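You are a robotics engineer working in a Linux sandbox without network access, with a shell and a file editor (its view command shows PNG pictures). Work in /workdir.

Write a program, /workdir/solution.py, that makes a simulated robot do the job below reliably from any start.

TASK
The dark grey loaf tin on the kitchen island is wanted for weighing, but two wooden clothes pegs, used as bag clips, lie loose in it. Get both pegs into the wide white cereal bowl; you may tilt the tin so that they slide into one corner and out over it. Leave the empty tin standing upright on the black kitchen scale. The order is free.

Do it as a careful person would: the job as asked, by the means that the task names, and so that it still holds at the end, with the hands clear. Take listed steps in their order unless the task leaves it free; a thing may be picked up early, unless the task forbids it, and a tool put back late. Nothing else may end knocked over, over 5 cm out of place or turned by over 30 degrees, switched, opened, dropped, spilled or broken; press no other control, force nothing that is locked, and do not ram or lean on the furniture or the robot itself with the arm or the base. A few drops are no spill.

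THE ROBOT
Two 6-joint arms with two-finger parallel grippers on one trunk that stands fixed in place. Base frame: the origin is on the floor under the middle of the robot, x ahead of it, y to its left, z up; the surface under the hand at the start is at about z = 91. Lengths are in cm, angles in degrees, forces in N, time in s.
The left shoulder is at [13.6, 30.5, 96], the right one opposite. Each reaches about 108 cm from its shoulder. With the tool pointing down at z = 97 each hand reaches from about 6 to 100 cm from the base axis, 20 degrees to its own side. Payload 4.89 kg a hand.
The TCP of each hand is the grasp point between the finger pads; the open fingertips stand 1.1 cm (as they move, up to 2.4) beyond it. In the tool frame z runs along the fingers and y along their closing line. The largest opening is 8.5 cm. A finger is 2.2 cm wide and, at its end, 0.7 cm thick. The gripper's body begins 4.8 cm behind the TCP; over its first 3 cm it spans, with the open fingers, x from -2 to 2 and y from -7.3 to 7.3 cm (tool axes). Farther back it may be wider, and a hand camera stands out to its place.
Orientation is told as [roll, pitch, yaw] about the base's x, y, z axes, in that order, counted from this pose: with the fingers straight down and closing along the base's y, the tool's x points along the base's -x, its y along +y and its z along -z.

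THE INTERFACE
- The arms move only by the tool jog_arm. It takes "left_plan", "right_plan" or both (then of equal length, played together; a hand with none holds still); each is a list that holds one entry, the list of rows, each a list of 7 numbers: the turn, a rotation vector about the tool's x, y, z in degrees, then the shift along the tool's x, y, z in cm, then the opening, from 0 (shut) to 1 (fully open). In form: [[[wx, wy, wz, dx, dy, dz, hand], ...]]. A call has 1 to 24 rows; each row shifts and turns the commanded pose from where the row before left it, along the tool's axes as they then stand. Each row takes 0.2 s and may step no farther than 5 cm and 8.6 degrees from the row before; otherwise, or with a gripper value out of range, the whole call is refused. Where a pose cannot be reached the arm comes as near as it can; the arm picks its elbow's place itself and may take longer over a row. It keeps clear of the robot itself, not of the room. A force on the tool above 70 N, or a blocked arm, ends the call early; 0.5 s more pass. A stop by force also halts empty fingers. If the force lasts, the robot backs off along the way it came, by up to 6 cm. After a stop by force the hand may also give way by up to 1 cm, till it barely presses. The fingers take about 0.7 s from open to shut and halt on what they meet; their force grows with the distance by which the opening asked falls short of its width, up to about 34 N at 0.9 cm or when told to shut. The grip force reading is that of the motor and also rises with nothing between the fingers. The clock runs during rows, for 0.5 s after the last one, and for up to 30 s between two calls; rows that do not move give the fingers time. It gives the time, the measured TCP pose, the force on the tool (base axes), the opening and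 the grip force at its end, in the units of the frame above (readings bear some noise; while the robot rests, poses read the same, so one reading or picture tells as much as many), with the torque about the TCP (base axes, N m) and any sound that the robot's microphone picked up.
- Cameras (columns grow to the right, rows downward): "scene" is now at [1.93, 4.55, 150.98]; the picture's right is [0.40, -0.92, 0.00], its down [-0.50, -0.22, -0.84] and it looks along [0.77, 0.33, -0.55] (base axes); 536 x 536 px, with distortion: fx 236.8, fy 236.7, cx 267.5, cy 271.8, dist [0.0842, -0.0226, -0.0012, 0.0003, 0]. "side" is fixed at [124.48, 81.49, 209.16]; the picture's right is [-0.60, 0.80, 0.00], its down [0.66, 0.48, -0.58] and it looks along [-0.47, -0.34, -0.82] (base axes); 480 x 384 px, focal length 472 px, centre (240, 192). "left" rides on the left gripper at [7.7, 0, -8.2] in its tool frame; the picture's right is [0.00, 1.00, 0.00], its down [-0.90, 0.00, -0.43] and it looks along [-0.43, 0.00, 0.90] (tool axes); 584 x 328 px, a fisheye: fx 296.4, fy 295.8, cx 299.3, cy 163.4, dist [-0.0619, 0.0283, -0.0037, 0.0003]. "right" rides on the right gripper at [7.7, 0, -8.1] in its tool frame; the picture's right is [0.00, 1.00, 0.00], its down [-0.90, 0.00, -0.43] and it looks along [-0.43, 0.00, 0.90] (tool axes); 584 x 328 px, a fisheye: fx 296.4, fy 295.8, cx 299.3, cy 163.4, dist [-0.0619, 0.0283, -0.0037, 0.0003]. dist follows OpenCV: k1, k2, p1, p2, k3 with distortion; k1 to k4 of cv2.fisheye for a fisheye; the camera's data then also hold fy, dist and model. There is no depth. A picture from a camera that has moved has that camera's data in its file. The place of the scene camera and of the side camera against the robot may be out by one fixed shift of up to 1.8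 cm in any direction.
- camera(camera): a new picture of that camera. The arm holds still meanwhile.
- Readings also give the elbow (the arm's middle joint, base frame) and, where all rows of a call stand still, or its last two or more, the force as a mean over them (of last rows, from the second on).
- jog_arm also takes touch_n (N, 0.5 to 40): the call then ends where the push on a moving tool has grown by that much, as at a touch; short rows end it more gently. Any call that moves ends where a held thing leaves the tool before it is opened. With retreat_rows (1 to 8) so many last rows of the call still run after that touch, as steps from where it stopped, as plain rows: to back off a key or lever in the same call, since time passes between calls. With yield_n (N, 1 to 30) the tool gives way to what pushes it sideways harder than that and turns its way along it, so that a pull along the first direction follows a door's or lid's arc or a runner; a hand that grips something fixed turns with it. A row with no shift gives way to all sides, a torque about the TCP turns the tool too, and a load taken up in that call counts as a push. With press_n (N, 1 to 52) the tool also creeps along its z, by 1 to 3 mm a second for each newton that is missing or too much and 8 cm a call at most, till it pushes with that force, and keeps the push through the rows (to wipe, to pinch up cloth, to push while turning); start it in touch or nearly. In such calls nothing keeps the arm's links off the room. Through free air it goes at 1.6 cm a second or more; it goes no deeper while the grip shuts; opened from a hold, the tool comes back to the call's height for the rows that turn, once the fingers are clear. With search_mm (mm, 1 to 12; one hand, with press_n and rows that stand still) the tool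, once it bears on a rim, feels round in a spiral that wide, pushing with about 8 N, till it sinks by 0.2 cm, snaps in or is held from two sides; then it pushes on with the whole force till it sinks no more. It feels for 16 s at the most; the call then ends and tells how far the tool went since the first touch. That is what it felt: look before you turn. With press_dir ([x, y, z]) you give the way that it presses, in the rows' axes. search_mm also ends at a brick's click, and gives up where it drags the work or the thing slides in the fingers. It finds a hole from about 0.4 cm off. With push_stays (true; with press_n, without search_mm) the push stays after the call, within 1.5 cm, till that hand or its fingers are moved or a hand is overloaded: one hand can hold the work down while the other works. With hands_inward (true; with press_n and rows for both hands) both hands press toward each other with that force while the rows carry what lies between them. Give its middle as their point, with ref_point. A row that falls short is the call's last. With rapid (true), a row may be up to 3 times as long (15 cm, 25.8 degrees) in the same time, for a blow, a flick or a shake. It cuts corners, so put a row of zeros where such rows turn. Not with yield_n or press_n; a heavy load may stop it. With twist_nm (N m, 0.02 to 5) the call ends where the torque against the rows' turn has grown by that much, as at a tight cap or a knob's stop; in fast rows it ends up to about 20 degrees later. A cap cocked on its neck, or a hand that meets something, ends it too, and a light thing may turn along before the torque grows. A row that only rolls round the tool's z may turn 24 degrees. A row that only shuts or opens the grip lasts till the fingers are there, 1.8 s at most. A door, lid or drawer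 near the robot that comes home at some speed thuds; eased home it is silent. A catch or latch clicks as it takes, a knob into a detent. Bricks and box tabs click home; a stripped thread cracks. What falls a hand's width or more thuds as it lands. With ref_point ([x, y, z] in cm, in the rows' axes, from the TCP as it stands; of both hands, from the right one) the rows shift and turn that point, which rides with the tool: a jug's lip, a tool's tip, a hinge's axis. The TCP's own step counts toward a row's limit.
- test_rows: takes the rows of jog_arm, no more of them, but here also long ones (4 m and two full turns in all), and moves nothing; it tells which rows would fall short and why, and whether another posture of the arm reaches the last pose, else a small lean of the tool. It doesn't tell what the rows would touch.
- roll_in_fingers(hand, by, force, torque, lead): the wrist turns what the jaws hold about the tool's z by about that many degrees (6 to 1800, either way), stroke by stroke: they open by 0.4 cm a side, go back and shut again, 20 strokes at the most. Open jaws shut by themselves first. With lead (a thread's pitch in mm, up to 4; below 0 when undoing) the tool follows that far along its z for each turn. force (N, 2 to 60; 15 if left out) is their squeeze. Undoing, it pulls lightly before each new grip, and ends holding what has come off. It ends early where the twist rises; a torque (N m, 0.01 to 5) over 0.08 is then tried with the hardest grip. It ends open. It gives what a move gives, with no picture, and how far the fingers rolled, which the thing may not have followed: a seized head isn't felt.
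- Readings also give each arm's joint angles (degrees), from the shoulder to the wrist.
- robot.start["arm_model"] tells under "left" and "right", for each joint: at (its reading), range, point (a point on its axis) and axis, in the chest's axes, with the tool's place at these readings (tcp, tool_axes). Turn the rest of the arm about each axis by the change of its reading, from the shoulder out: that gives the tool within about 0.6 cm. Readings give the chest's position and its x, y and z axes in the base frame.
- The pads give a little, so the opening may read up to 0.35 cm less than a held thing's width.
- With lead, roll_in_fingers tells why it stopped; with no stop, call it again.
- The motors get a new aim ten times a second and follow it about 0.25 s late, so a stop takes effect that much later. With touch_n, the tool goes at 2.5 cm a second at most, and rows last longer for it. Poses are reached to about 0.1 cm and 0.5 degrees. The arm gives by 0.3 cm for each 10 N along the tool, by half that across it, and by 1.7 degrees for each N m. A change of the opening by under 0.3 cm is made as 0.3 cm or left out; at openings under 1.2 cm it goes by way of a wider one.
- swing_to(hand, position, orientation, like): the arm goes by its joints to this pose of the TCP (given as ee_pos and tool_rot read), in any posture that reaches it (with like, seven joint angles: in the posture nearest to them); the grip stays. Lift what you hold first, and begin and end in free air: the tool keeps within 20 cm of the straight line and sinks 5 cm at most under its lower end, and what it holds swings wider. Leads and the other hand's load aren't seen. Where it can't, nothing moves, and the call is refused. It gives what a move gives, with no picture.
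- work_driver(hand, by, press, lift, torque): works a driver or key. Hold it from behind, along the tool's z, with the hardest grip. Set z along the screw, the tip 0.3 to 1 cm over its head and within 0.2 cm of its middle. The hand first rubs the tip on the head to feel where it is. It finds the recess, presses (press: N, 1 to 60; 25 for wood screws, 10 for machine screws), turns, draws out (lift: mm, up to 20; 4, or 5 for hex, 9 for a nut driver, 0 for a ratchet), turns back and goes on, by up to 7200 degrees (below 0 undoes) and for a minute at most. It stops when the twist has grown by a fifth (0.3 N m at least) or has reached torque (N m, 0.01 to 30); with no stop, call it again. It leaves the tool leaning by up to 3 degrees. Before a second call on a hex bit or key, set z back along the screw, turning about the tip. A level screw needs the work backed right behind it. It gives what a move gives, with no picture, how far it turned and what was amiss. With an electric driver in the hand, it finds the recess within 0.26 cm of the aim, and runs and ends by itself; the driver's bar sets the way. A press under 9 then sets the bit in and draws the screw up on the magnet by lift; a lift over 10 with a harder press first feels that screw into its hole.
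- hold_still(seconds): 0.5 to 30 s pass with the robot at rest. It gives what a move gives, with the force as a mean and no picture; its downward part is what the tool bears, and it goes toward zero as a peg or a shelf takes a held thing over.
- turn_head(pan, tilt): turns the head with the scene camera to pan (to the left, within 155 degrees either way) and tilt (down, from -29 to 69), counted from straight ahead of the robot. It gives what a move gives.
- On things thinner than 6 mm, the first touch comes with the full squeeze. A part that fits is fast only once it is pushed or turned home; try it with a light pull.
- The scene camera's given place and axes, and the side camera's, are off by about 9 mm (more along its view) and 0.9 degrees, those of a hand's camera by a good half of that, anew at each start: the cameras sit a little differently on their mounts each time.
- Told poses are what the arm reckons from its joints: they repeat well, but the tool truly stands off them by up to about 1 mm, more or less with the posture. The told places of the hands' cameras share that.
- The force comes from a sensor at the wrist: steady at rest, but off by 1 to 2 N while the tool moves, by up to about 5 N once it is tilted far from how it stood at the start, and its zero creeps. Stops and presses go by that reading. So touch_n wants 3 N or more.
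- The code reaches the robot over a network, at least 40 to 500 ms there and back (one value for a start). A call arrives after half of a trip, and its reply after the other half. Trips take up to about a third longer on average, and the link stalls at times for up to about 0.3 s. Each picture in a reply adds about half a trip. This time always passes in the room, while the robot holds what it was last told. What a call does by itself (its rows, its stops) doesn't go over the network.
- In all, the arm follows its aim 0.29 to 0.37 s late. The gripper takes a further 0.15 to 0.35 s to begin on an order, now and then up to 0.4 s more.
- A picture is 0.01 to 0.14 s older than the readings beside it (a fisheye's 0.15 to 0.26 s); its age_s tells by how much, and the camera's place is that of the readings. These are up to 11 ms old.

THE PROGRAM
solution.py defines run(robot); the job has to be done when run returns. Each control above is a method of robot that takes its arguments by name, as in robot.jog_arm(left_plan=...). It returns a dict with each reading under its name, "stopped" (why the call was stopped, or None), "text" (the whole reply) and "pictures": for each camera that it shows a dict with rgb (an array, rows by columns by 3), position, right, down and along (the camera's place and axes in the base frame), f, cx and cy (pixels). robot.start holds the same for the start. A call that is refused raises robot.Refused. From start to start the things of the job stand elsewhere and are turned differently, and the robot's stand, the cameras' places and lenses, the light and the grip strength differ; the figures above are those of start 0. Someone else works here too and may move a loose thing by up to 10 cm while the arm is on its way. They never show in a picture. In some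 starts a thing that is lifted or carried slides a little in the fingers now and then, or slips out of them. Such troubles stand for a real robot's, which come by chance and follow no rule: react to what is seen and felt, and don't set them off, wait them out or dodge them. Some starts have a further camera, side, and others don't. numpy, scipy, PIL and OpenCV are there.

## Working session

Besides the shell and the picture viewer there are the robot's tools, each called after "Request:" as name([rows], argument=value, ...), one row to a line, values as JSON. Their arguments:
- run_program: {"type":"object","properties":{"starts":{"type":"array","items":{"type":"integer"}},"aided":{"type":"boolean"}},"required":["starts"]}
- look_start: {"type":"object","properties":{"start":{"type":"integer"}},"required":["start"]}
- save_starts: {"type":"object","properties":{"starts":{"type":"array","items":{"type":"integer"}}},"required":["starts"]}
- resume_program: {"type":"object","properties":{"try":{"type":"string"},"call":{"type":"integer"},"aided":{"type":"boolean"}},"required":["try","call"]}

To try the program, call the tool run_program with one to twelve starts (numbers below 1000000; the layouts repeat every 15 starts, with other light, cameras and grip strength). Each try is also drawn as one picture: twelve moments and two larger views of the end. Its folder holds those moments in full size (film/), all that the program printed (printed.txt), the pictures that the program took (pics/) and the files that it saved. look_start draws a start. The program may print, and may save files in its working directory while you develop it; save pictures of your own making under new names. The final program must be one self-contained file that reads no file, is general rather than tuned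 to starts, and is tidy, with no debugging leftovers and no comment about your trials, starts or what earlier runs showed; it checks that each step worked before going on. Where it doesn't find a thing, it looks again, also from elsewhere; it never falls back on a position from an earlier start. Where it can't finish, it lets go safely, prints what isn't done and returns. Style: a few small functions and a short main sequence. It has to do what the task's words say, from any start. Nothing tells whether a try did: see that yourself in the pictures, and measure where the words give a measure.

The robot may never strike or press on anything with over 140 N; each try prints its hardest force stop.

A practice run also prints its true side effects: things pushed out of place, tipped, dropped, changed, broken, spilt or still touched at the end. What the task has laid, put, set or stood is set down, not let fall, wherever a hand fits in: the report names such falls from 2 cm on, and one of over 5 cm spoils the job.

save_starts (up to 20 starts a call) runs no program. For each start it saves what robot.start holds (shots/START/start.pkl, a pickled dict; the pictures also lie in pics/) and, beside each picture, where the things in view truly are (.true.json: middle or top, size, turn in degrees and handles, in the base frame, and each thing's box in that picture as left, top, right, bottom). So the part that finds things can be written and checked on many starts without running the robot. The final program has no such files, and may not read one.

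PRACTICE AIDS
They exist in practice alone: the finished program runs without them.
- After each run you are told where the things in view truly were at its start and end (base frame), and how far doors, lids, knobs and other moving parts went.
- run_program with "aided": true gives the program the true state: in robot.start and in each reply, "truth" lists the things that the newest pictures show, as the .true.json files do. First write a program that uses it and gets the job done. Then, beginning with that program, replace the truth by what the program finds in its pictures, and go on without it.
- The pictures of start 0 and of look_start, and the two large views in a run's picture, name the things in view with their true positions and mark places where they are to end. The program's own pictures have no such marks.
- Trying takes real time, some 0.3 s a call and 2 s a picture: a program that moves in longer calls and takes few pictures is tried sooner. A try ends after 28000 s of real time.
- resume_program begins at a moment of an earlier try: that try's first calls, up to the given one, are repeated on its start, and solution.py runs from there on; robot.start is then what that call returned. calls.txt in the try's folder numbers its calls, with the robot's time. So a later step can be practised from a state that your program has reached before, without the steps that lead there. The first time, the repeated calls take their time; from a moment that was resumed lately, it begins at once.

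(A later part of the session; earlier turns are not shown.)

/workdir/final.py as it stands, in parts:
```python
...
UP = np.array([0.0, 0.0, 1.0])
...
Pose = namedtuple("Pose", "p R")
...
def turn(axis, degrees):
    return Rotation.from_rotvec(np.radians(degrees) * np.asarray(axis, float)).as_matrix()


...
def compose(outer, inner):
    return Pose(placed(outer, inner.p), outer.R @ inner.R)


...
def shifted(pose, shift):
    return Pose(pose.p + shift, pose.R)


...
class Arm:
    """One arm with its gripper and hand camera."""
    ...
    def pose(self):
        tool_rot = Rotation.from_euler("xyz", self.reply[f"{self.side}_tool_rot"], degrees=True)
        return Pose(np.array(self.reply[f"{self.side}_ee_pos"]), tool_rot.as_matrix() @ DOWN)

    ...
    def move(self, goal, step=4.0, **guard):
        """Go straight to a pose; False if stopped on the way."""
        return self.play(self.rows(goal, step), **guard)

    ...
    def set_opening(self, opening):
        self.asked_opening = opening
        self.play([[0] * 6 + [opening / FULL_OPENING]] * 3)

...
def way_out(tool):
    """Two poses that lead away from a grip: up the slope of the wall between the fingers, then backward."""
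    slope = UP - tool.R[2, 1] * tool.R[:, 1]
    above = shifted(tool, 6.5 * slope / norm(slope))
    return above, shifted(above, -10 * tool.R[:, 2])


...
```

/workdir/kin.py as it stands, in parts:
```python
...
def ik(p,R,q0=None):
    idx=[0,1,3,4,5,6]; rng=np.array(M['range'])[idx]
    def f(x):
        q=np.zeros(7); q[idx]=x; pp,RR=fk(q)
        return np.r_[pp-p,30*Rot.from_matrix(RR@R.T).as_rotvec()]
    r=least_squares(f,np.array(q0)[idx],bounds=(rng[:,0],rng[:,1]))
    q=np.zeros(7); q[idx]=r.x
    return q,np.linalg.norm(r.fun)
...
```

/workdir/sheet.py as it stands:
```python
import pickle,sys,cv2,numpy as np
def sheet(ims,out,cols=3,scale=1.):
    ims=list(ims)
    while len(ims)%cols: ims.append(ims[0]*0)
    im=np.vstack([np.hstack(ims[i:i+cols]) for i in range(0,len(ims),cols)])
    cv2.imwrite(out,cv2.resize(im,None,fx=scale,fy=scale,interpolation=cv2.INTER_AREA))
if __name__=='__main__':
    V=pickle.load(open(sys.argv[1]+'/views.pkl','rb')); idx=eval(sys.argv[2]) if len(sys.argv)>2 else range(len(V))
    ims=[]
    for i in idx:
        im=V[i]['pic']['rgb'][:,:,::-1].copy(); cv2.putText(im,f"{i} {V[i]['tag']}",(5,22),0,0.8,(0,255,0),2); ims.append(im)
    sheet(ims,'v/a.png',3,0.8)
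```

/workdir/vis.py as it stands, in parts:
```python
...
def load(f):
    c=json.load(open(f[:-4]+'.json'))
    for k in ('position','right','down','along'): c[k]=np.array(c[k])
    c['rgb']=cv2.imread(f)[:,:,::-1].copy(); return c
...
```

View /workdir/v/a.png

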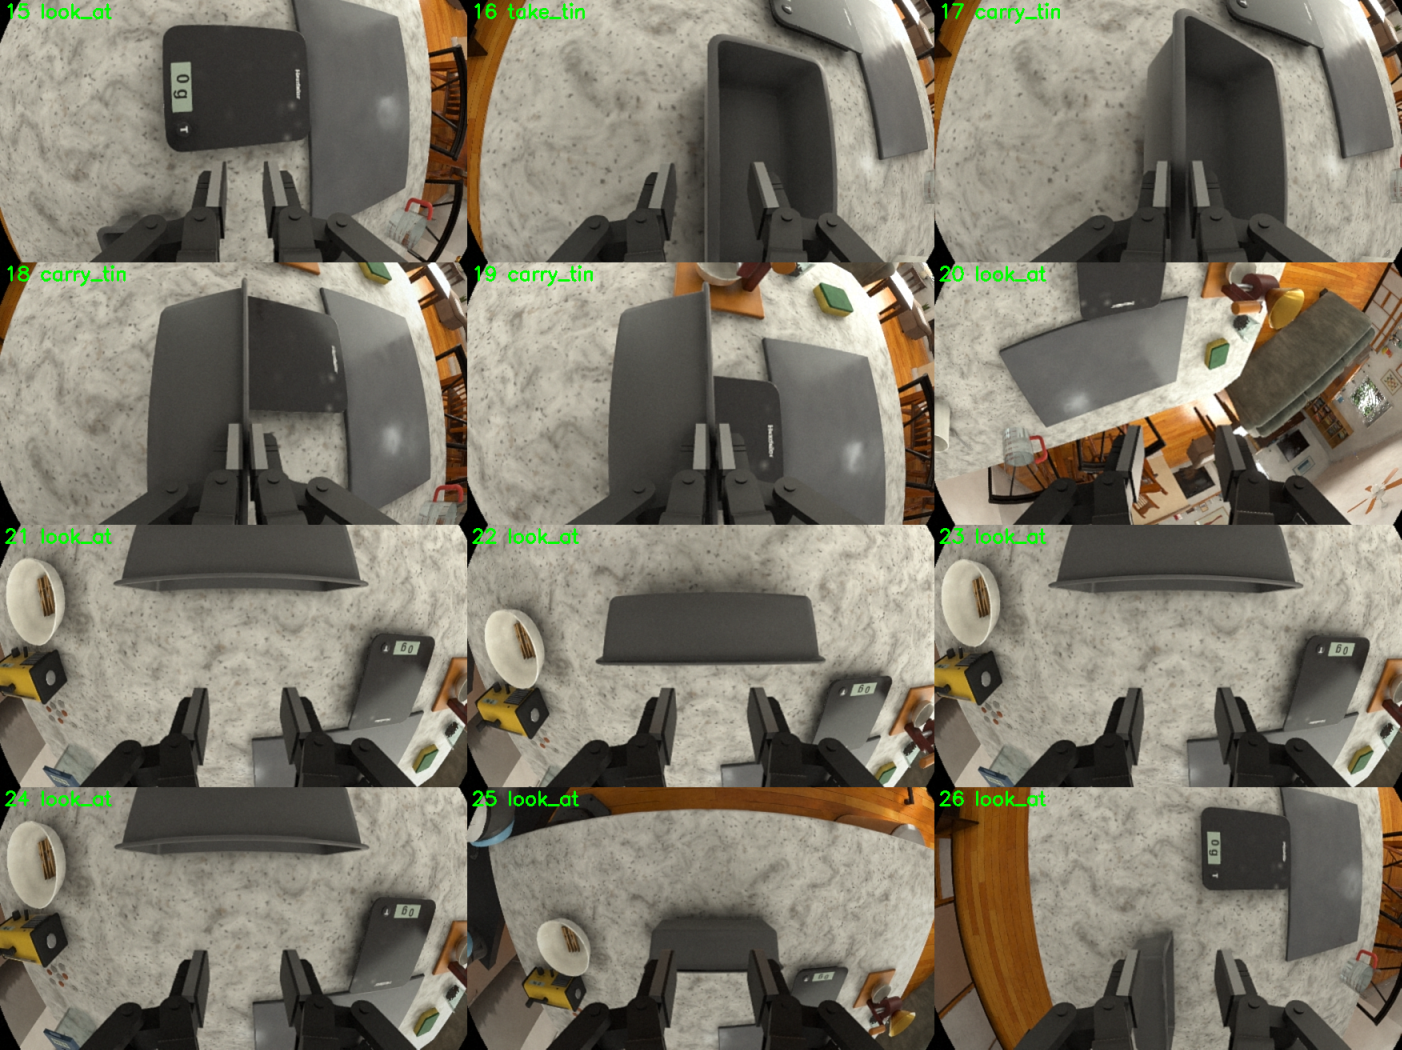

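```bash
cd /workdir && cat slide.py; for r in 002_start0 003_start0 004_start2 005_start17; do echo == $r; tail -25 runs/$r/solution.py | cut -c1-200; done | head -120
```

```text
import pickle,glob,numpy as np,sys
for d in sorted(glob.glob(sys.argv[1])):
    V=pickle.load(open(d+'/views.pkl','rb')); out=[]; ref=None
    for v in V:
        p,R=v['pose']
        if v['tag'] in('gripped','held','midway','overscale'):
            t=v['truth']['loaf tin'][0]; c=R.T@(t['centre']-p)
            if v['tag']=='gripped': ref=c
            else: out.append('%s t%d o%.2f'%((c-ref).round(1),t['tilt'],v['opening']))
        if v['tag'] in('lifted','overbowl'):
            t=max(v['truth']['clothes peg'],key=lambda t:t['centre'][2]); c=R.T@(t['centre']-p)
            out.append('p%.1f,%.1f t%d'%(c[0],c[2],t['tilt']))
    print(d[-7:],' | '.join(out))
== 002_start0
        rows=[]
        for i in range(n):
            Ri=Ra@Rot.from_rotvec(w*i/n).as_matrix()
            rows.append([*map(float,np.degrees(w/n)),*map(float,Ri.T@(p-p0)/n),s.grip])
        for i in range(0,n,24):
            s.last=s.r.jog_arm(left_plan=[rows[i:i+24]],**kw)
        print('move',p.round(1),'->',s.last['left_ee_pos'],s.last['left_tool_rot'],s.last['stopped'],list(s.last['pictures']))
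        return s.last
def run(robot):
    a=Arm(robot); T={}
    for t in robot.start['truth']: T.setdefault(t['name'],t)
    tin=np.array(T['loaf tin']['centre']); bowl=np.array(T['cereal bowl']['centre']); sc=np.array(T['kitchen scale pan']['top'])
    out=[]
    def shot():
        r=robot.camera(camera='left'); out.append(r); 
    a.move([tin[0],tin[1],118],rot([0,0,-45])); print(a.last['text']); shot(); print(out[-1]['text'], out[-1].keys())
    a.move([tin[0]-3,tin[1]+3,112],rot([0,0,-45])@Rot.from_euler('y',20,degrees=True).as_matrix()); shot()
    a.move([tin[0],tin[1],104],rot([0,0,-45]),grip=0.4); shot()
    a.move([bowl[0],bowl[1],112],rot([0,0,-45]),grip=1); shot()
    a.move([bowl[0],bowl[1],103],rot([0,0,-45]),grip=0); shot()
    a.move([tin[0],tin[1],118],rot([0,0,-135]),grip=1); shot()
    a.move([sc[0]-8,sc[1],115],rot([0,-30,0])@Rot.from_euler('z',150,degrees=True).as_matrix()); print(a.last['text']); shot()
    a.move([sc[0]-3,sc[1],104],rot([0,-30,0])@Rot.from_euler('z',150,degrees=True).as_matrix()); shot()
    print(robot.test_rows(left_plan=[[[0,0,0,0,0,30,1]]]))
    pickle.dump(out,open('shots.pkl','wb'))
== 003_start0
        a.move([p[0],p[1],95.5],R)
        a.move([p[0],p[1],92],R,step=0.3,touch_n=4); print(a.last['text'][:300])
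        z=a.pose()[0][2]
        a.move([p[0],p[1],z+0.4],R)
        a.hand(0); a.truth()
        a.move([p[0],p[1],102.5],R,still=1); a.truth()
        b=bowl+u*(1.2 if k else -1.2)
        a.move([b[0],b[1],102.5],R,still=1); a.truth()
        a.move([b[0],b[1],96.5],R)
        a.move([b[0],b[1],92],R,step=0.3,touch_n=4); a.truth()
        a.move(a.pose()[0]+[0,0,.2],R)
        a.hand(0.24); a.truth()
        a.move([b[0],b[1],104],R,still=1); a.truth()
    R=wall_rot(v,u,38,8)
    g=tin*[1,1,0]+5.7*v-4*u+Z*97
    a.move(g+Z*10,R,grip=0.6,still=2); a.truth()
    a.move(g+Z*4,R,still=2); a.truth()
    a.move(g,R,step=0.5,touch_n=5); a.truth()
    a.hand(0,6); a.truth()
    a.move(g+Z*5,R,step=1,still=4); a.truth(); a.truth(cam='side')
    d=(sc-tin)*[1,1,0]
    a.move(g+Z*5+d,R,step=2.5,still=4); a.truth()
    a.move(g+Z*2+d,R,step=0.2,touch_n=3); a.truth()
    a.hand(0.5,5); a.truth()
    a.move(g+d+Z*10-u*6,R,still=2); a.truth(); a.truth(cam='side')
== 004_start2
    a=np.radians(al); dn=-Z*np.cos(a)-n*np.sin(a); th=np.radians(th)
    z=dn*np.cos(th)+t*np.sin(th); x=t*np.cos(th)-dn*np.sin(th)
    return np.c_[x,np.cross(z,x),z]
def run(robot):
    a=Arm(robot); a.show=lambda t:None
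    def tin(cam='left'):
        r=robot.camera(camera=cam)
        return [t for t in r['truth'] if t['name']=='loaf tin'][0]
    def rep(tag):
        t=tin(); L=a.last
        print('   ',tag,(np.array(t['centre'])-c0).round(1),t['yaw'],'tilt',t['tilt'],t['foot_top_z'],'F',L['left_ft_force'],'M',L['left_moment'],'op',L['left_opening'],L['left_tool_rot'],L['stopped']
    t=[t for t in robot.start['truth'] if t['name']=='loaf tin'][0]
    for kind,off,th,al,dep in [('long',0,0,8,1.5),('long',0,40,8,1.0),('long',0,45,8,1.5),('long',-1.5,42,8,1.5),('long',-1.5,42,0,1.5),('long',-1.5,42,16,1.5),('long',-3,42,8,1.5),('end',0,0,8,1.5),(
        c0=np.array(t['centre']); y=np.radians(t['yaw']+180); u=np.array([np.cos(y),np.sin(y),0]); v=np.cross(Z,u)
        print(kind,off,th,al,dep)
        if kind=='long': R=wall_rot(v,u,th,al); g=c0*[1,1,0]+5.8*v+off*u+Z*(98-dep)
        else: R=wall_rot(-u,v,-th,al); g=c0*[1,1,0]-11.8*u+Z*(98-dep)
        a.move(g+Z*9,R,grip=0.45)
        a.move(g+Z*4,R)
        a.move(g,R,step=0.6,touch_n=6); rep('down')
        a.hand(0,3); rep('shut')
        a.move(g+Z*6,R,step=1,still=5); rep('lift')
        a.move(g+Z*6+u*5,R,step=2); a.move(g+Z*6,R,step=2,still=10); rep('shake')
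        a.move(g,R,step=0.6); a.hand(0.45)
        a.move(g+Z*9,R); t=tin()
== 005_start17
    a=np.radians(al); dn=-Z*np.cos(a)-n*np.sin(a); th=np.radians(th)
    z=dn*np.cos(th)+t*np.sin(th); x=t*np.cos(th)-dn*np.sin(th)
    return np.c_[x,np.cross(z,x),z]
def run(robot):
    a=Arm(robot); a.show=lambda t:None
    def tin(cam='left'):
        r=robot.camera(camera=cam)
        return [t for t in r['truth'] if t['name']=='loaf tin'][0]
    def rep(tag):
        t=tin(); L=a.last
        print('   ',tag,(np.array(t['centre'])-c0).round(1),t['yaw'],'tilt',t['tilt'],t['foot_top_z'],'F',L['left_ft_force'],'M',L['left_moment'],'op',L['left_opening'],L['left_tool_rot'],L['stopped']
    t=[t for t in robot.start['truth'] if t['name']=='loaf tin'][0]
    for kind,off,th,al,dep in [('long',0,0,17,1.5),('long',0,25,17,1.8),('long',0,35,14,1.5),('long',0,35,17,1.5),('long',0,35,20,1.5),('long',0,35,17,0.8),('long',0,35,17,2.2),('long',0,42,17,0.8),('
        c0=np.array(t['centre']); y=np.radians(t['yaw']+180); u=np.array([np.cos(y),np.sin(y),0]); v=np.cross(Z,u)
        print(kind,off,th,al,dep)
        if kind=='long': R=wall_rot(v,u,th,al); g=c0*[1,1,0]+5.8*v+off*u+Z*(98-dep)
        else: R=wall_rot(-u,v,-th,al); g=c0*[1,1,0]-11.8*u+Z*(98-dep)
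        a.move(g+Z*9,R,grip=0.45)
        a.move(g+Z*4,R)
        a.move(g,R,step=0.6,touch_n=6); a.last['stopped'] and rep('down')
        a.hand(0,3); rep('shut')
        a.move(g+Z*6,R,step=1,still=5)
        a.move(g+Z*6+u*5,R,step=2); a.move(g+Z*6,R,step=2,still=10); rep('shake')
        a.move(g,R,step=0.6); a.hand(0.45)
        a.move(g+Z*9,R); t=tin()
```

```bash
cd /workdir && cat > carry_stats.py <<'EOF'
import sys,glob,re
for d in sorted(sum([glob.glob('runs/%s*'%a) for a in sys.argv[1:]],[])):
    L=open(d+'/log.txt').read().split('\n'); out=[]; pegs=[]
    for i,l in enumerate(L):
        if l.startswith('LOOK') and 'carry_tin' in l:
            m=re.search(r'([\d.]+)\s*\] yaw\S+ tilt(\d+)',L[i+1]); p=re.search(r'\[[\d.]+, [\d.-]+, ([\d.]+)\].*op ([\d.]+)',[x for x in L[:i] if x.startswith('play')][-1])
            if m: out.append('%.1f/%s/%s/F%s'%(float(p[1])-5.55-float(m[1]),m[2],p[2],l.split(',')[-1].strip(' ]')))
        if 'take_tin' in l and '=' in l: out.append('|' if 'True' in l else 'X')
        if '= pick_peg' in l: pegs.append(l.split()[-1][0])
    print(d[9:],''.join(pegs),' '.join(out))
EOF
python3 carry_stats.py 008 009
```

```text
start100 TT | -0.5/3/1.07/F-3.9 -0.8/5/1.07/F-3.6 -0.3/2/1.07/F-3.1
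start101 TT | 2.5/11/1.03/F-3.1 1.5/13/1.03/F-3.3 2.2/11/1.03/F-3.0 | 0.5/5/1.08/F-3.1 0.8/6/1.08/F-3.0
start102 TT | 0.5/1/0.99/F-2.8 -0.4/5/0.99/F-1.8 0.2/2/0.99/F-2.7
start103 TT | 4.0/18/1.04/F-4.8 4.0/18/1.04/F-5.2 -4.5/18/1.04/F-4.4
start104 TT | 0.1/2/1.05/F-3.2 0.1/2/1.05/F-3.0 0.9/4/1.05/F-2.6
start105 TT | 0.6/2/1.0/F-4.0 -0.3/5/1.0/F-2.8 0.3/1/1.0/F-3.6
start106 TT | 0.5/1/0.99/F-3.1 -0.6/7/0.99/F-3.2 -0.2/6/0.99/F-2.8
start107 TT | 4.1/18/1.21/F-0.2 -0.8/14/0.41/F-4.3 -4.7/19/0.44/F2.5
start108 TFT | 0.3/3/0.99/F-2.2 0.6/4/0.99/F-2.1 0.4/2/0.99/F-1.8
start109 TT | 1.0/4/0.99/F-4.6 0.2/8/0.99/F-4.7 0.7/5/0.99/F-3.9
start110 TT | -0.4/4/1.03/F-3.6 -0.5/5/1.03/F-2.9 -0.2/4/1.03/F-3.3
start111 TT | 0.2/1/1.0/F-5.7 -0.2/4/1.0/F-5.1 1.2/2/1.0/F-5.6
start112 TT | -0.1/3/1.0/F-5.6 0.8/2/1.0/F-5.1 0.6/4/1.0/F-4.7
start113 TFT | -0.3/2/1.07/F-5.7 -0.4/3/1.07/F-5.7 0.2/2/1.07/F-5.4
start114 TT | 0.8/2/1.0/F-4.6 -0.5/7/1.0/F-4.3 -0.2/5/1.0/F-3.9
```

```bash
cd /workdir && grep -A32 -m1 wall_grip runs/009_start103/log.txt | cut -c1-200; for s in 108 113; do grep -B9 -A1 'pick_peg  False' runs/009_start$s/log.txt | cut -c1-200; done; cat runs/005_start17/printed.txt | cut -c1-170 | head -70; python3 sheet.py runs/009_start103 "range(16,21)"
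```

```text
   = wall_grip  P([ 1.   -5.8   5.55] yaw-167 tilt41)
play 147.2 3  [92.49, 46.05, 114.06] [10.3, 11.1, -134.0] F [-0.9, 0.5, -0.7] op 4.03 el 25.9 
play 150.3 10  [56.07, 38.84, 110.39] [21.1, 36.1, -122.4] F [-0.9, 0.5, -0.7] op 4.03 el 125.6 
play 151.8 3  [62.21, 41.42, 102.78] [20.9, 36.0, -122.5] F [-1.1, 0.7, -0.2] op 4.03 el 125.6 
LOOK 16 take_tin F [-0.9, 0.4, -0.4]
   = fit_outline ['tin'] P([68.48 36.47 91.  ] yaw-134 tilt0) q0.70 s0.63
   = fit_outline ['tin'] P([64.56 37.18 94.  ] yaw-135 tilt0) q0.67 s0.47
   = fit_outline ['tin'] P([68.7  36.57 91.04] yaw-141 tilt8) q0.73 s0.64
play 158.5 14 {'touch_n': 6} [63.58, 40.1, 96.58] [21.2, 35.8, -121.9] F [-1.0, 0.6, 0.2] op 4.03 el 127.3 
play 160.6 3  [63.6, 40.09, 96.62] [21.1, 35.8, -121.9] F [0.3, -0.4, 1.4] op 1.04 el 127.2 
   = take_tin  True
play 162.1 3  [63.53, 40.1, 102.49] [21.1, 35.8, -122.1] F [-0.7, 0.6, -5.1] op 1.04 el 123.5 
LOOK 17 carry_tin F [-1.3, 1.1, -4.8]
   = fit_outline ['tin'] P([66.76 38.62 92.95] yaw-137 tilt18) q0.63 s0.56
play 165.9 3  [63.54, 40.16, 108.79] [21.0, 35.8, -122.1] F [-1.0, 0.7, -4.5] op 1.04 el 118.0 
play 168.4 8  [80.82, 44.86, 108.83] [21.5, 36.3, -121.2] F [-0.6, 0.3, -4.8] op 1.04 el 91.9 
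LOOK 18 carry_tin F [-0.6, 0.7, -5.2]
   = fit_outline ['tin'] P([84.22 43.48 99.24] yaw-137 tilt18) q0.58 s0.56
play 173.2 6  [94.24, 48.82, 108.82] [21.2, 36.0, -120.8] F [-1.9, 1.0, -4.4] op 1.04 el 63.4 
LOOK 19 carry_tin F [-1.9, 1.0, -4.4]
   = fit_outline ['tin'] P([ 98.99  43.78 107.81] yaw-132 tilt18) q0.67 s0.08
   = fit_outline ['scale'] P([98.   46.59 91.  ] yaw134 tilt0) q0.95 s0.25
   = locate_scale  P([98.   46.59 91.  ] yaw134 tilt0)
   = carry_tin  True
play 180.3 31 {'touch_n': 6} [94.25, 48.89, 105.51] [21.7, 35.8, -120.4] F [-0.7, 0.3, -2.7] op 1.04 el 66.4 STOP
   = set_down  True
play 182.4 3  [94.25, 48.89, 105.56] [21.7, 35.8, -120.4] F [-1.0, 0.5, -0.4] op 4.0 el 66.3 
play 184.1 4  [92.91, 50.16, 111.81] [21.2, 36.1, -120.7] F [-0.6, 0.1, -0.3] op 4.0 el 63.7 
play 186.0 5  [86.82, 47.5, 119.26] [21.7, 35.8, -120.4] F [-0.8, 0.8, -0.9] op 4.0 el 69.1 
play 191.3 12  [90.02, 42.84, 129.25] [25.7, -24.4, -49.0] F [-1.9, 0.7, -0.1] op 4.0 el 39.0 
LOOK 20 look_at F [-1.8, 0.7, -0.2]
   = fit_outline ['tin'] P([99.8 44.7 91. ] yaw-134 tilt0) q0.47 s0.68
   = fit_outline ['tin'] P([98.52 46.11 94.  ] yaw-133 tilt0) q0.64 s0.64
play 78.2 2  [73.4, 24.35, 111.99] [0.0, -0.3, -44.9] F [0.0, 0.7, 0.7] op 3.44 el 60.1 
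play 79.4 3  [73.27, 24.3, 102.95] [0.0, 0.3, -44.9] F [0.2, -0.4, 1.4] op 3.44 el 71.9 
LOOK 10 pick_peg F [0.2, -0.3, 1.3]
   = single_pegs  [P([73.38 24.32 92.3 ] yaw135 tilt0)]
play 84.2 15 {'touch_n': 5} [73.45, 24.35, 95.61] [-0.3, -0.1, -45.4] F [-0.3, 0.1, 0.8] op 3.44 el 78.9 
play 86.8 13 {'touch_n': 4} [73.44, 24.33, 93.65] [-0.2, -0.1, -44.9] F [0.1, -0.1, 2.2] op 3.44 el 80.5 STOP
play 87.7 1  [73.46, 24.33, 93.95] [-0.3, -0.1, -44.9] F [-0.2, -0.2, 0.9] op 3.44 el 80.3 
play 89.5 3  [73.45, 24.33, 93.95] [-0.3, -0.1, -44.9] F [-0.2, -0.2, 0.8] op 0.0 el 80.3 
play 90.9 4  [73.41, 24.33, 102.97] [-0.3, -0.1, -44.9] F [-0.2, 0.0, -0.1] op 0.0 el 71.8 
   = pick_peg  False
play 92.4 4  [73.41, 24.34, 112.07] [-0.3, -0.1, -44.9] F [0.3, 0.2, 0.6] op 0.0 el 59.5 
play 92.7 2  [55.76, 34.68, 111.97] [-0.1, -0.3, -45.1] F [0.4, 0.0, 0.2] op 3.39 el 94.4 
play 94.2 3  [55.78, 34.76, 102.99] [-0.1, 0.4, -44.6] F [-0.1, 0.5, 0.5] op 3.39 el 105.2 
LOOK 10 pick_peg F [0.5, 0.5, 0.6]
   = single_pegs  [P([55.87 34.6  92.3 ] yaw135 tilt0)]
play 99.9 15 {'touch_n': 5} [55.88, 34.67, 95.66] [0.2, -0.3, -45.2] F [0.7, -0.1, 0.2] op 3.39 el 112.9 
play 102.6 13 {'touch_n': 4} [55.94, 34.58, 93.72] [0.1, -0.2, -45.2] F [0.3, 0.0, 0.9] op 3.39 el 114.4 STOP
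play 103.7 1  [55.94, 34.6, 94.07] [0.1, -0.3, -45.2] F [0.1, -0.1, -0.2] op 3.39 el 114.1 
play 105.8 3  [55.94, 34.6, 94.07] [0.1, -0.3, -45.2] F [0.1, -0.2, -0.2] op 0.0 el 114.1 
play 107.5 4  [55.88, 34.57, 103.08] [0.1, -0.3, -45.2] F [0.1, 0.1, -0.4] op 0.0 el 105.5 
   = pick_peg  False
play 109.2 4  [55.91, 34.62, 111.98] [0.1, -0.3, -45.2] F [0.1, -0.4, 0.0] op 0.0 el 94.3 
long 0 0 17 1.5
    shut [-0.1  0.   0.1] -135.0 tilt 1 [91.0, 98.2] F [-0.9, 0.9, -0.4] M [0.06, 0.18, -0.07] op 1.08 [16.6, 0.0, -134.9] None
    shake [-0.1  0.1  6.2] -135.0 tilt 1 [97.0, 104.3] F [0.2, 0.8, -4.4] M [0.06, 0.19, -0.02] op 1.08 [17.0, 0.0, -134.9] None
long 0 25 17 1.8
    shut [-0.2  0.1  0.1] -135.0 tilt 1 [91.0, 98.3] F [-0.6, 0.3, 0.5] M [0.29, -0.03, 0.06] op 1.08 [18.0, 23.7, -127.5] None
    shake [-0.1  0.   6.2] -135.0 tilt 2 [97.0, 104.5] F [-0.2, -0.1, -4.7] M [0.17, 0.1, 0.0] op 1.08 [18.8, 23.9, -127.2] None
long 0 35 14 1.5
    shut [-0.1  0.1  0. ] -135.0 tilt 0 [91.0, 98.0] F [0.7, -0.1, 0.3] M [0.1, -0.14, 0.02] op 1.08 [16.5, 33.8, -125.2] None
    shake [-0.2  0.2  5.8] -135.0 tilt 2 [96.5, 104.0] F [0.1, -0.7, -4.2] M [0.22, 0.17, 0.05] op 1.08 [16.8, 33.8, -125.2] None
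long 0 35 17 1.5
    shut [-0.1  0.1  0. ] -135.0 tilt 0 [91.0, 98.1] F [0.6, -1.9, 1.1] M [0.1, 0.1, 0.07] op 1.08 [20.2, 33.6, -123.5] None
    shake [-0.1  0.1  6. ] -135.0 tilt 0 [96.9, 104.1] F [-0.2, -0.6, -5.1] M [0.25, 0.06, 0.02] op 1.08 [20.3, 33.4, -123.5] None
long 0 35 20 1.5
    shut [-0.1  0.1  0.1] -135.0 tilt 2 [91.0, 98.3] F [-0.1, -0.6, 1.1] M [0.4, -0.06, 0.25] op 1.05 [23.4, 32.7, -121.7] None
    shake [-0.1  0.1  6.1] -135.0 tilt 2 [96.9, 104.3] F [-0.4, 0.0, -5.2] M [0.18, 0.03, -0.02] op 1.05 [23.8, 32.7, -121.7] None
long 0 35 17 0.8
    shut [0. 0. 0.] -135.0 tilt 0 [91.0, 98.0] F [-0.2, -1.0, 0.6] M [0.3, -0.17, 0.11] op 0.99 [20.7, 32.9, -123.4] None
    shake [-0.2  0.2  5.6] -135.0 tilt 4 [96.1, 104.1] F [-0.5, -0.4, -4.8] M [0.2, 0.06, 0.01] op 0.99 [20.4, 33.1, -123.6] None
long 0 35 17 2.2
    shut [-0.1  0.3  0.2] -133.0 tilt 2 [90.9, 98.5] F [0.3, -0.6, -0.1] M [0.25, 0.0, -0.06] op 0.84 [19.9, 33.3, -123.9] None
    shake [0.  0.3 6.2] -132.0 tilt 3 [96.8, 104.6] F [-0.3, -0.2, -4.7] M [0.17, 0.11, 0.0] op 0.84 [20.4, 33.3, -123.5] None
long 0 42 17 0.8
    shut [0. 0. 0.] -132.0 tilt 0 [91.0, 98.0] F [-0.6, 0.3, 0.3] M [-0.11, 0.2, -0.19] op 0.99 [22.1, 40.1, -117.3] None
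    shake [-0.2  0.2  5.5] -132.0 tilt 5 [95.9, 104.1] F [-0.2, -0.5, -4.7] M [0.22, 0.1, 0.03] op 1.05 [22.1, 39.7, -117.6] None
long 0 42 17 2.0
    shut [-0.2  0.1  0.2] -132.0 tilt 2 [90.9, 98.4] F [-0.1, -0.6, -0.2] M [0.47, -0.14, 0.03] op 0.87 [22.1, 40.1, -117.4] None
    shake [0.  0.3 6.3] -130.0 tilt 3 [96.7, 105.0] F [-0.1, -0.4, -4.3] M [0.17, 0.16, 0.03] op 0.84 [22.0, 39.3, -117.8] None
long -2 42 17 1.4
    shut [-0.1  0.   0. ] -130.0 tilt 0 [91.0, 98.0] F [1.3, -1.1, 0.3] M [0.12, -0.02, 0.08] op 1.08 [22.5, 39.8, -114.9] None
    shake [-0.2  0.2  6. ] -130.0 tilt 1 [96.8, 104.1] F [-0.6, -0.6, -3.8] M [0.1, 0.22, 0.01] op 1.05 [22.3, 40.0, -115.5] None
long -3.5 42 17 1.4
    shut [-0.1  0.1  0. ] -130.0 tilt 0 [91.0, 98.0] F [0.9, -0.1, 1.0] M [0.08, 0.03, 0.0] op 1.05 [22.5, 39.9, -115.4] None
    shake [-0.3  0.1  5.7] -130.0 tilt 2 [96.3, 104.2] F [0.2, -0.8, -4.8] M [0.13, 0.23, 0.06] op 0.99 [22.3, 39.7, -115.1] None
long 2 42 17 1.4
    shut [-0.1  0.1  0. ] -129.0 tilt 0 [91.0, 98.0] F [0.4, -0.8, 0.4] M [0.26, -0.16, 0.15] op 0.99 [22.3, 39.6, -115.0] None
    shake [-0.2  0.2  5.7] -130.0 tilt 2 [96.3, 104.0] F [-0.3, -0.6, -5.0] M [0.31, 0.03, 0.05] op 0.99 [22.4, 40.0, -114.9] None
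```

View /workdir/v/a.png

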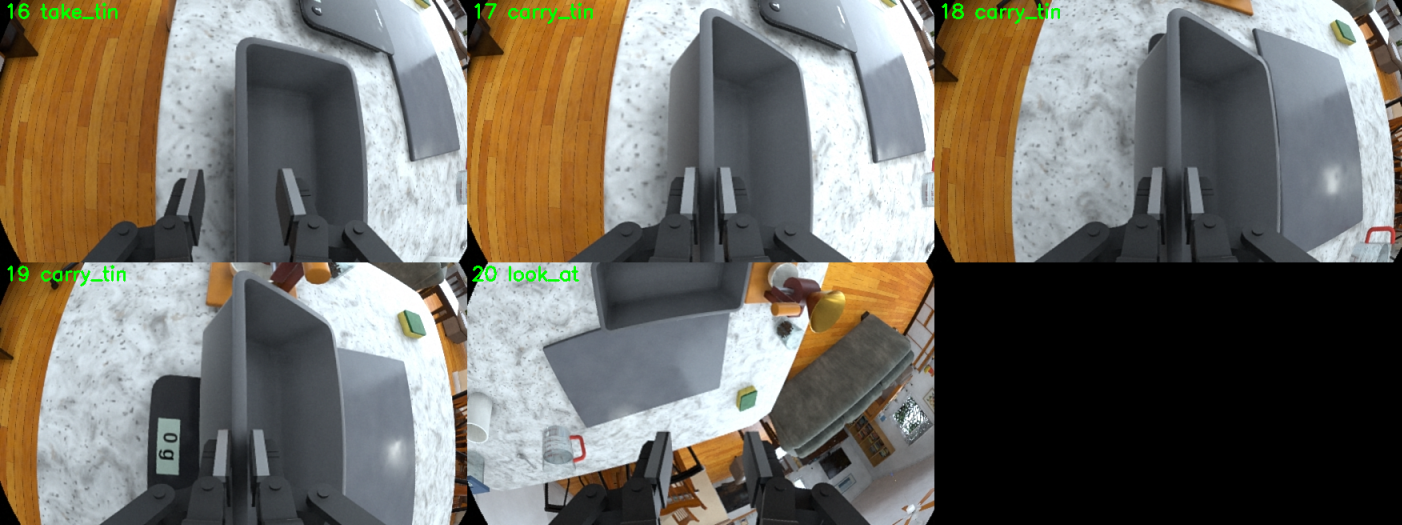

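```bash
cd /workdir && cat > exp_tail.py <<'EOF'


np.set_printoptions(suppress=True,precision=2,linewidth=200)
def run(robot):
    arm=Arm(robot,'left'); idle=Arm(robot,'right'); LOG=open('log.txt','w')
    idle.move(Pose(np.array([idle.pose.p[0], -35, idle.pose.p[2] + 5]), idle.pose.R))
    def tin():
        r=robot.camera(camera='left'); return [t for t in r['truth'] if t['name']=='loaf tin'][0]
    def rep(tag):
        arm.reply=robot.hold_still(seconds=.5); t=tin(); L=arm.reply
        print('   ',tag,(np.array(t['centre'])-c0).round(1),t['yaw'],'tilt',t['tilt'],t['foot_top_z'],'z',L['left_ee_pos'][2],'F',L['left_ft_force'],'op',L['left_opening'],L['left_gripper_force'],file=LOG,flush=True)
    t=[t for t in robot.start['truth'] if t['name']=='loaf tin'][0]
    for back,pitch,lean,dep in TRIALS:
        c0=np.array(t['centre']); T=Pose(c0*[1,1,0]+91*UP,turn(UP,t['yaw']%180))
        print(back,pitch,lean,dep,file=LOG)
        grip=Pose(np.array([-back,5.55-dep*0.12,7-dep]),turn([1,0,0],-lean)@turn([0,1,0],-pitch)@np.diag([1,-1,-1]))
        g=compose(T,grip); arm.set_opening(3.5)
        for p in reversed(way_out(g)): arm.move(p)
        if not arm.move(g,step=.5,touch_n=6): rep('STOP')
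        arm.grip(); rep('shut'); g=arm.pose
        arm.move(shifted(g,6*UP),step=2.5); rep('lift')
        arm.move(shifted(g,6*UP+8*T.R[:,0]),step=2.5); arm.move(shifted(g,6*UP),step=2.5); rep('carry')
        arm.move(shifted(g,-0.3*UP),step=.5,touch_n=7); arm.set_opening(3.5)
        for p in way_out(arm.pose): arm.move(p,step=2)
        t=tin()
TRIALS=[(0,0,7,3.5),(0,0,7,2.6),(1,20,7,3.0),(1,28,7,2.8),(1,28,7,3.2),(1,28,10,2.8),(1,38,7,2.5),(1,38,7,2.9),(3,28,7,2.9),(4.5,28,7,2.9)]
EOF
cat final.py exp_tail.py > solution.py
```

```text
(no output)
```

Request:
run_program(starts=[107], aided=true)

```text
start 107: the program ran to its end; ended at 255 s after 191 calls; force stops 0; side effects: none; picture: runs/010_start107/film.png
truly, at the start (base frame, cm): clothes peg middle [70.2, 34.4, 91.9], turned 135.0 degrees; cereal bowl middle [47.2, 16.2, 94.1], turned -28.0 degrees; clothes peg middle [77.3, 41.5, 91.9], turned 135.0 degrees; loaf tin middle [73.8, 38.0, 94.5], turned -135.0 degrees; kitchen scale pan top [104.7, 46.6, 94.0], turned -135.0 degrees; radio crank middle [48.2, -3.2, 102.1], turned to -0.0 degrees (shut 0.0, open 360.0); radio band dial middle [44.5, -0.6, 94.0], turned to 0.0 degrees (shut 0.0, open 120.0); radio switch middle [47.9, 2.7, 94.3], turned to -0.0 degrees (shut 0.0, open 30.0); crank weather radio middle [50.6, -0.8, 95.8], turned -135.0 degrees; quarter coin middle [59.6, -6.3, 91.1], turned 136.0 degrees; nickel coin middle [57.7, -9.6, 91.1], turned 117.0 degrees; penny coin middle [56.8, -12.4, 91.1], turned 155.0 degrees; penny coin middle [61.3, -8.4, 91.1], turned 102.0 degrees; quarter coin middle [60.1, -10.6, 91.1], turned 83.0 degrees; quarter coin middle [58.5, -15.1, 91.1], turned -171.0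 degrees; penny coin middle [61.1, -12.7, 91.1], turned 49.0 degrees
truly, at the end (base frame, cm): clothes peg middle [73.3, 33.7, 91.9], turned 146.0 degrees; cereal bowl middle [47.2, 16.2, 94.1], turned -28.0 degrees; clothes peg middle [78.7, 42.3, 91.9], turned 150.0 degrees; loaf tin middle [75.1, 38.2, 94.5], turned -123.0 degrees; kitchen scale pan top [104.7, 46.6, 94.0], turned -135.0 degrees; kitchen scale tare button middle [94.3, 49.7, 94.1], slid to -0.0 (shut 0.0, open 0.2); radio switch middle [47.9, 2.7, 94.3], turned to -0.0 degrees (shut 0.0, open 30.0); radio crank middle [48.2, -3.2, 102.1], turned to -0.0 degrees (shut 0.0, open 360.0); crank weather radio middle [50.6, -0.8, 95.8], turned -135.0 degrees; coin bank lid middle [70.6, -21.1, 101.9], turned to -0.0 degrees (shut 0.0, open 90.0); quarter coin middle [58.5, -15.1, 91.1], turned -171.0 degrees; radio band dial middle [44.5, -0.6, 94.0], turned to 0.0 degrees (shut 0.0, open 120.0); penny coin middle [56.8, -12.4, 91.1], turned 155.0 degrees
truly, parts that move: radio crank turns from 0 (shut) to 360 (open) degrees: -0 at the start, -0 to -0 on the way, -0 at the end; radio band dial turns from 0 (shut) to 120 (open) degrees: 0 at the start, 0 to 0 on the way, 0 at the end; radio switch turns from 0 (shut) to 30 (open) degrees: -0 at the start, -0 to -0 on the way, -0 at the end; coin bank lid turns from 0 (shut) to 90 (open) degrees: -0 at the start, -0 to -0 on the way, -0 at the end; kitchen scale tare button slides from 0 (shut) to 2 (open) mm: -0 at the start, -0 to -0 on the way, -0 at the end; coffee mill crank turns from 0 (shut) to 360 (open) degrees: -0 at the start, -0 to -0 on the way, -0 at the end
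```

```bash
cd /workdir && cat runs/010_start107/log.txt; python3 - <<'EOF'
import pickle,cv2
from sheet import sheet
ims=[]
for s in (108,113):
    V=pickle.load(open(f'runs/009_start{s}/views.pkl','rb'))
    ims+=[V[i]['pic']['rgb'][:,:,::-1] for i in (10,12,13)]
sheet(ims,'v/a.png',3,.8)
EOF
```

```text
0 0 7 3.5
    shut [ 0.2 -0.3  0.1] -136.0 tilt 1 [91.0, 98.2] z 94.62 F [-0.4, -1.1, 3.1] op 0.71 29.7
    lift [ 0.2 -0.2  5.3] -136.0 tilt 6 [95.6, 104.1] z 100.44 F [-0.1, -0.1, -4.4] op 0.65 30.6
    carry [ 0.1 -0.1  5.6] -136.0 tilt 5 [96.0, 104.2] z 100.59 F [0.2, 0.1, -3.8] op 0.65 31.0
0 0 7 2.6
    shut [ 0.2 -0.2  0.1] -136.0 tilt 1 [91.0, 98.2] z 95.55 F [2.1, -0.6, 1.8] op 0.8 30.0
    lift [0.  0.  5.2] -136.0 tilt 8 [95.4, 104.1] z 101.38 F [-0.4, -0.1, -4.6] op 0.71 30.3
    carry [0.  0.  5.4] -136.0 tilt 7 [95.6, 104.2] z 101.52 F [0.0, 0.0, -4.1] op 0.71 30.6
1 20 7 3.0
    shut [ 0.1 -0.2  0.1] -136.0 tilt 1 [91.0, 98.1] z 95.2 F [0.5, 0.1, 3.6] op 0.77 29.8
    lift [0.1 0.  5.2] -135.0 tilt 7 [95.4, 104.1] z 101.07 F [-1.0, -0.2, -4.5] op 0.71 30.6
    carry [ 0.1 -0.1  5.5] -135.0 tilt 6 [95.9, 104.2] z 101.22 F [-0.4, 0.3, -4.2] op 0.71 30.4
1 28 7 2.8
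    shut [ 0.2 -0.2  0.1] -134.0 tilt 1 [91.0, 98.2] z 95.27 F [0.6, -2.0, 1.9] op 0.77 30.3
    lift [0.3 0.  4.7] -132.0 tilt 7 [94.4, 104.1] z 101.2 F [-1.4, -0.5, -5.0] op 0.83 29.8
    carry [ 0.1 -0.1  4.9] -132.0 tilt 6 [94.6, 104.2] z 101.29 F [-1.3, -0.7, -4.2] op 0.83 29.9
1 28 7 3.2
    shut [ 0.2 -0.1  0.1] -132.0 tilt 1 [91.0, 98.2] z 94.89 F [0.3, -1.3, 2.6] op 0.77 30.0
    lift [0.2 0.1 5.3] -132.0 tilt 7 [95.6, 104.1] z 100.72 F [-1.6, -0.6, -4.2] op 0.68 30.2
    carry [0.2 0.  5.6] -132.0 tilt 5 [95.9, 104.2] z 100.84 F [-1.8, -0.3, -4.7] op 0.68 31.0
1 28 10 2.8
    shut [ 0.2 -0.1  0. ] -131.0 tilt 0 [91.0, 98.0] z 95.14 F [-2.9, 0.9, 0.5] op 0.77 30.5
    lift [0.2 0.  5. ] -129.0 tilt 5 [94.8, 104.1] z 101.12 F [-1.7, -0.4, -4.4] op 0.83 29.3
    carry [0.2 0.  5. ] -129.0 tilt 5 [94.9, 104.1] z 101.16 F [-1.4, 0.0, -4.3] op 0.83 29.3
1 38 7 2.5
    shut [ 0.3 -0.1  0. ] -129.0 tilt 1 [91.0, 98.1] z 95.57 F [-1.3, -1.2, 1.9] op 0.8 29.7
    lift [ 0.3 -0.1  5.7] -130.0 tilt 3 [96.3, 104.1] z 101.46 F [-2.3, -0.5, -4.8] op 0.77 29.8
    carry [0.3 0.1 5.5] -128.0 tilt 6 [95.8, 104.1] z 101.56 F [-1.7, -0.4, -4.8] op 0.77 30.8
1 38 7 2.9
    shut [ 0.2 -0.1  0.1] -128.0 tilt 1 [91.0, 98.1] z 95.23 F [-1.3, -1.0, 2.3] op 0.77 29.8
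    lift [ 0.1 -0.1  4.9] -128.0 tilt 7 [94.3, 104.5] z 101.12 F [-1.9, -0.4, -4.6] op 0.77 30.6
    carry [ 0.1 -0.1  5.1] -128.0 tilt 6 [94.6, 104.5] z 101.15 F [-2.1, -0.4, -4.7] op 0.77 30.7
3 28 7 2.9
    shut [ 0.2 -0.2  0.1] -128.0 tilt 1 [91.0, 98.1] z 95.3 F [-0.4, -1.7, 2.3] op 0.77 30.0
    lift [0.1 0.  5.3] -126.0 tilt 7 [95.5, 104.1] z 101.17 F [-1.4, -0.7, -5.0] op 0.71 30.0
    carry [0.1 0.  5.6] -126.0 tilt 6 [95.9, 104.3] z 101.34 F [-1.8, -0.3, -4.3] op 0.71 30.1
4.5 28 7 2.9
    shut [ 0.2 -0.1  0.1] -125.0 tilt 1 [91.0, 98.2] z 95.22 F [0.4, -1.1, 1.9] op 0.8 29.1
    lift [0.1 0.1 5.3] -124.0 tilt 7 [95.5, 104.0] z 101.02 F [-1.3, -0.2, -4.8] op 0.71 30.6
    carry [0.  0.2 5.5] -124.0 tilt 6 [95.8, 104.3] z 101.26 F [-1.6, 0.1, -4.4] op 0.71 31.0
```

View /workdir/v/a.png

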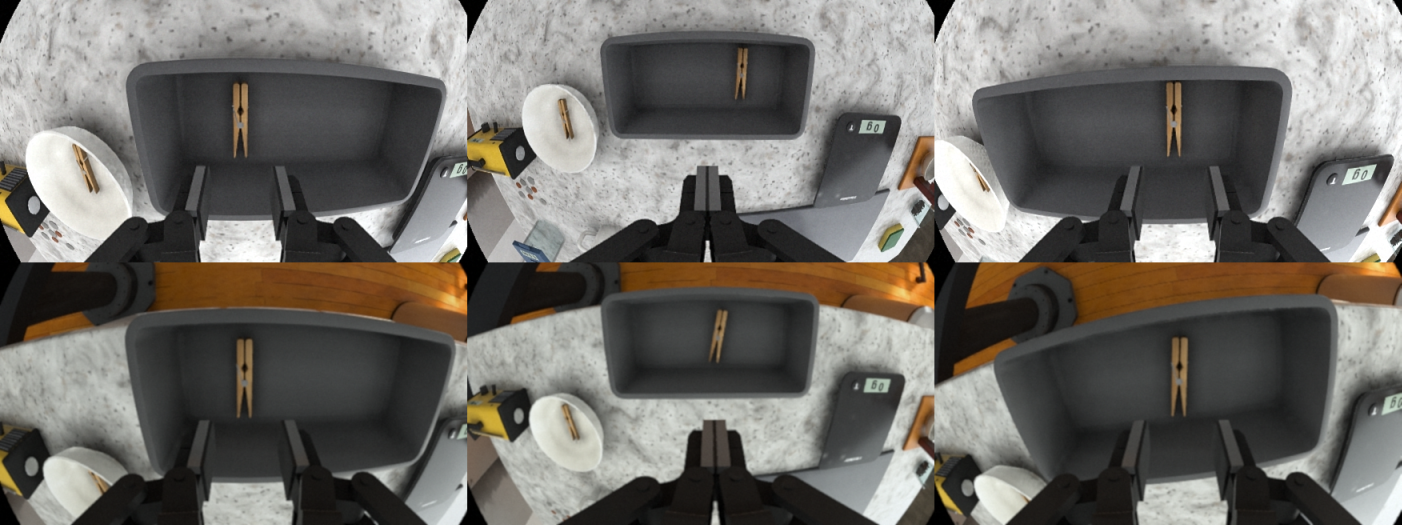

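```bash
cd /workdir && cat kin.py k2.py | head -70
```

```text
import pickle, numpy as np
from scipy.spatial.transform import Rotation as Rot
from scipy.optimize import least_squares
st=pickle.load(open('shots/0/start.pkl','rb'))
M=st['arm_model']['left']; chest=np.array(st['chest position'])
def fk(q):
    p=np.array(M['tcp'],float); R=np.array(M['tool_axes'],float).T
    for i in reversed(range(7)):
        ax=np.array(M['axis'][i]); 
        if not ax.any(): continue
        r=Rot.from_rotvec(ax/np.linalg.norm(ax)*np.radians(q[i]-M['at'][i])).as_matrix()
        p=r@(p-M['point'][i])+M['point'][i]; R=r@R
    return p+chest,R
def ik(p,R,q0=None):
    idx=[0,1,3,4,5,6]; rng=np.array(M['range'])[idx]
    def f(x):
        q=np.zeros(7); q[idx]=x; pp,RR=fk(q)
        return np.r_[pp-p,30*Rot.from_matrix(RR@R.T).as_rotvec()]
    r=least_squares(f,np.array(q0)[idx],bounds=(rng[:,0],rng[:,1]))
    q=np.zeros(7); q[idx]=r.x
    return q,np.linalg.norm(r.fun)
if __name__=='__main__':
    u=np.array([1,1,0])/2**.5; v=np.array([-1,1,0])/2**.5; Z=np.array([0,0,1.])
    for c in ([111.4,32.8,0],[107.9,36.3,0],[104.7,46.6,0]):
      c=np.array(c); print(c)
      for name,off,n,t in [('long mid',6*v,v,u),('long -3',6*v-3*u,v,u),('long -6',6*v-6*u,v,u),('end mid',-12*u,-u,-v),('end +2',-12*u+2*v,-u,-v)]:
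        out=[]
        for th in (0,15,25,35,45):
            a=np.radians(8); dn=-Z*np.cos(a)-n*np.sin(a)
            z=dn*np.cos(np.radians(th))+t*np.sin(np.radians(th))
            x=t*np.cos(np.radians(th))-dn*np.sin(np.radians(th))
            R=np.c_[x,np.cross(z,x),z]
            best=None
            for j6 in (-130,130):
                q,e=ik(c+off+[0,0,101.5],R,[10,50,0,40,90,90,j6])
                if best is None or e<best[1]: best=(q,e)
            out.append('%d:%.1f(el %.0f j6 %.0f)'%(th,best[1],best[0][3],best[0][6]))
        print('  ',name,out)
from kin import *
from base import wall_rot
u=np.array([1,1,0])/2**.5; v=np.array([-1,1,0])/2**.5; Z=np.array([0,0,1.])
for c in ([111.4,32.8,0],[107.9,36.3,0],[90.4,46.7,0]):
  c=np.array(c); print(c)
  for turn in (0,-10,-20):
    Q=Rot.from_euler('z',turn,degrees=True).as_matrix(); uu,vv=Q@u,Q@v
    for name,off in [('mid',0),('-1.5',-1.5)]:
        out=[]
        for th in (0,25,30,35,40,45):
            R=wall_rot(vv,uu,th,17)
            q,e=ik(c+5.8*vv+off*uu+[0,0,102],R,[10,50,0,40,90,90,-130])
            out.append('%d:%.1f(el %.0f)'%(th,e,q[3]))
        print('  ',turn,name,out)
```

```bash
cd /workdir && cat > k3.py <<'EOF'
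from kin import *
from final import *
for c in ([111.2,33.0,0],[107.8,36.4,0],[104.5,46.8,0],[100,44,0]):
  print(c)
  for back in (1,2.5,4):
    out=[]
    for pitch in (0,10,15,20,25,30,35,40):
        dep=3.2
        grip=Pose(np.array([-back,5.55-dep*0.12,7-dep]),turn([1,0,0],-13.5)@turn([0,1,0],-pitch)@np.diag([1,-1,-1]))
        g=compose(Pose(np.array(c)+97*UP,turn(UP,45)),grip)
        q,e=ik(g.p,g.R,[10,50,0,40,90,90,-130]); out.append('%d:%.1f(el %.0f)'%(pitch,e,q[3]))
    print('  ',back,out)
EOF
python3 k3.py
```

```text
[111.2, 33.0, 0]
   1 ['0:6.4(el 2)', '10:4.3(el 2)', '15:3.3(el 2)', '20:2.3(el 2)', '25:1.4(el 2)', '30:0.6(el 2)', '35:0.0(el 8)', '40:0.0(el 18)']
   2.5 ['0:5.7(el 2)', '10:3.5(el 2)', '15:2.5(el 2)', '20:1.6(el 2)', '25:0.7(el 2)', '30:0.0(el 8)', '35:0.0(el 19)', '40:0.0(el 25)']
   4 ['0:4.9(el 2)', '10:2.8(el 2)', '15:1.8(el 2)', '20:0.8(el 2)', '25:0.0(el 5)', '30:0.0(el 19)', '35:0.0(el 25)', '40:0.0(el 30)']
[107.8, 36.4, 0]
   1 ['0:3.9(el 2)', '10:1.6(el 2)', '15:0.6(el 2)', '20:0.0(el 14)', '25:0.0(el 24)', '30:0.0(el 31)', '35:0.0(el 36)', '40:0.0(el 39)']
   2.5 ['0:3.1(el 2)', '10:0.9(el 2)', '15:0.0(el 9)', '20:0.0(el 23)', '25:0.0(el 30)', '30:0.0(el 36)', '35:0.0(el 40)', '40:0.0(el 43)']
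   4 ['0:2.4(el 2)', '10:0.1(el 2)', '15:0.0(el 20)', '20:0.0(el 29)', '25:0.0(el 35)', '30:0.0(el 40)', '35:0.0(el 43)', '40:0.0(el 46)']
[104.5, 46.8, 0]
   1 ['0:2.1(el 2)', '10:0.0(el 15)', '15:0.0(el 27)', '20:0.0(el 35)', '25:0.0(el 41)', '30:0.0(el 46)', '35:0.0(el 50)', '40:0.0(el 53)']
   2.5 ['0:1.2(el 2)', '10:0.0(el 24)', '15:0.0(el 33)', '20:0.0(el 40)', '25:0.0(el 45)', '30:0.0(el 50)', '35:0.0(el 53)', '40:0.0(el 56)']
   4 ['0:0.4(el 2)', '10:0.0(el 30)', '15:0.0(el 38)', '20:0.0(el 44)', '25:0.0(el 49)', '30:0.0(el 53)', '35:0.0(el 56)', '40:0.0(el 59)']
[100, 44, 0]
   1 ['0:0.0(el 24)', '10:0.0(el 41)', '15:0.0(el 47)', '20:0.0(el 52)', '25:0.0(el 56)', '30:0.0(el 60)', '35:0.0(el 63)', '40:0.0(el 65)']
   2.5 ['0:0.0(el 31)', '10:0.0(el 45)', '15:0.0(el 51)', '20:0.0(el 55)', '25:0.0(el 59)', '30:0.0(el 63)', '35:0.0(el 66)', '40:0.0(el 68)']
   4 ['0:0.0(el 36)', '10:0.0(el 49)', '15:0.0(el 54)', '20:0.0(el 58)', '25:0.0(el 62)', '30:0.0(el 65)', '35:0.0(el 68)', '40:0.0(el 71)']
```

```bash
cd /workdir && sed -i 's/^TRIALS=.*/TRIALS=[(1,35,13,3.2),(2.5,35,13,3.2),(2.5,35,13,3.6),(2.5,35,13,4.0),(1,25,13,3.6),(1,25,13,4.2),(3.5,30,13,3.6),(0,0,13,4.2),(2,40,13,3.2),(0,35,13,3.3)]/' exp_tail.py && cat final.py exp_tail.py > solution.py
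```

```text
(no output)
```

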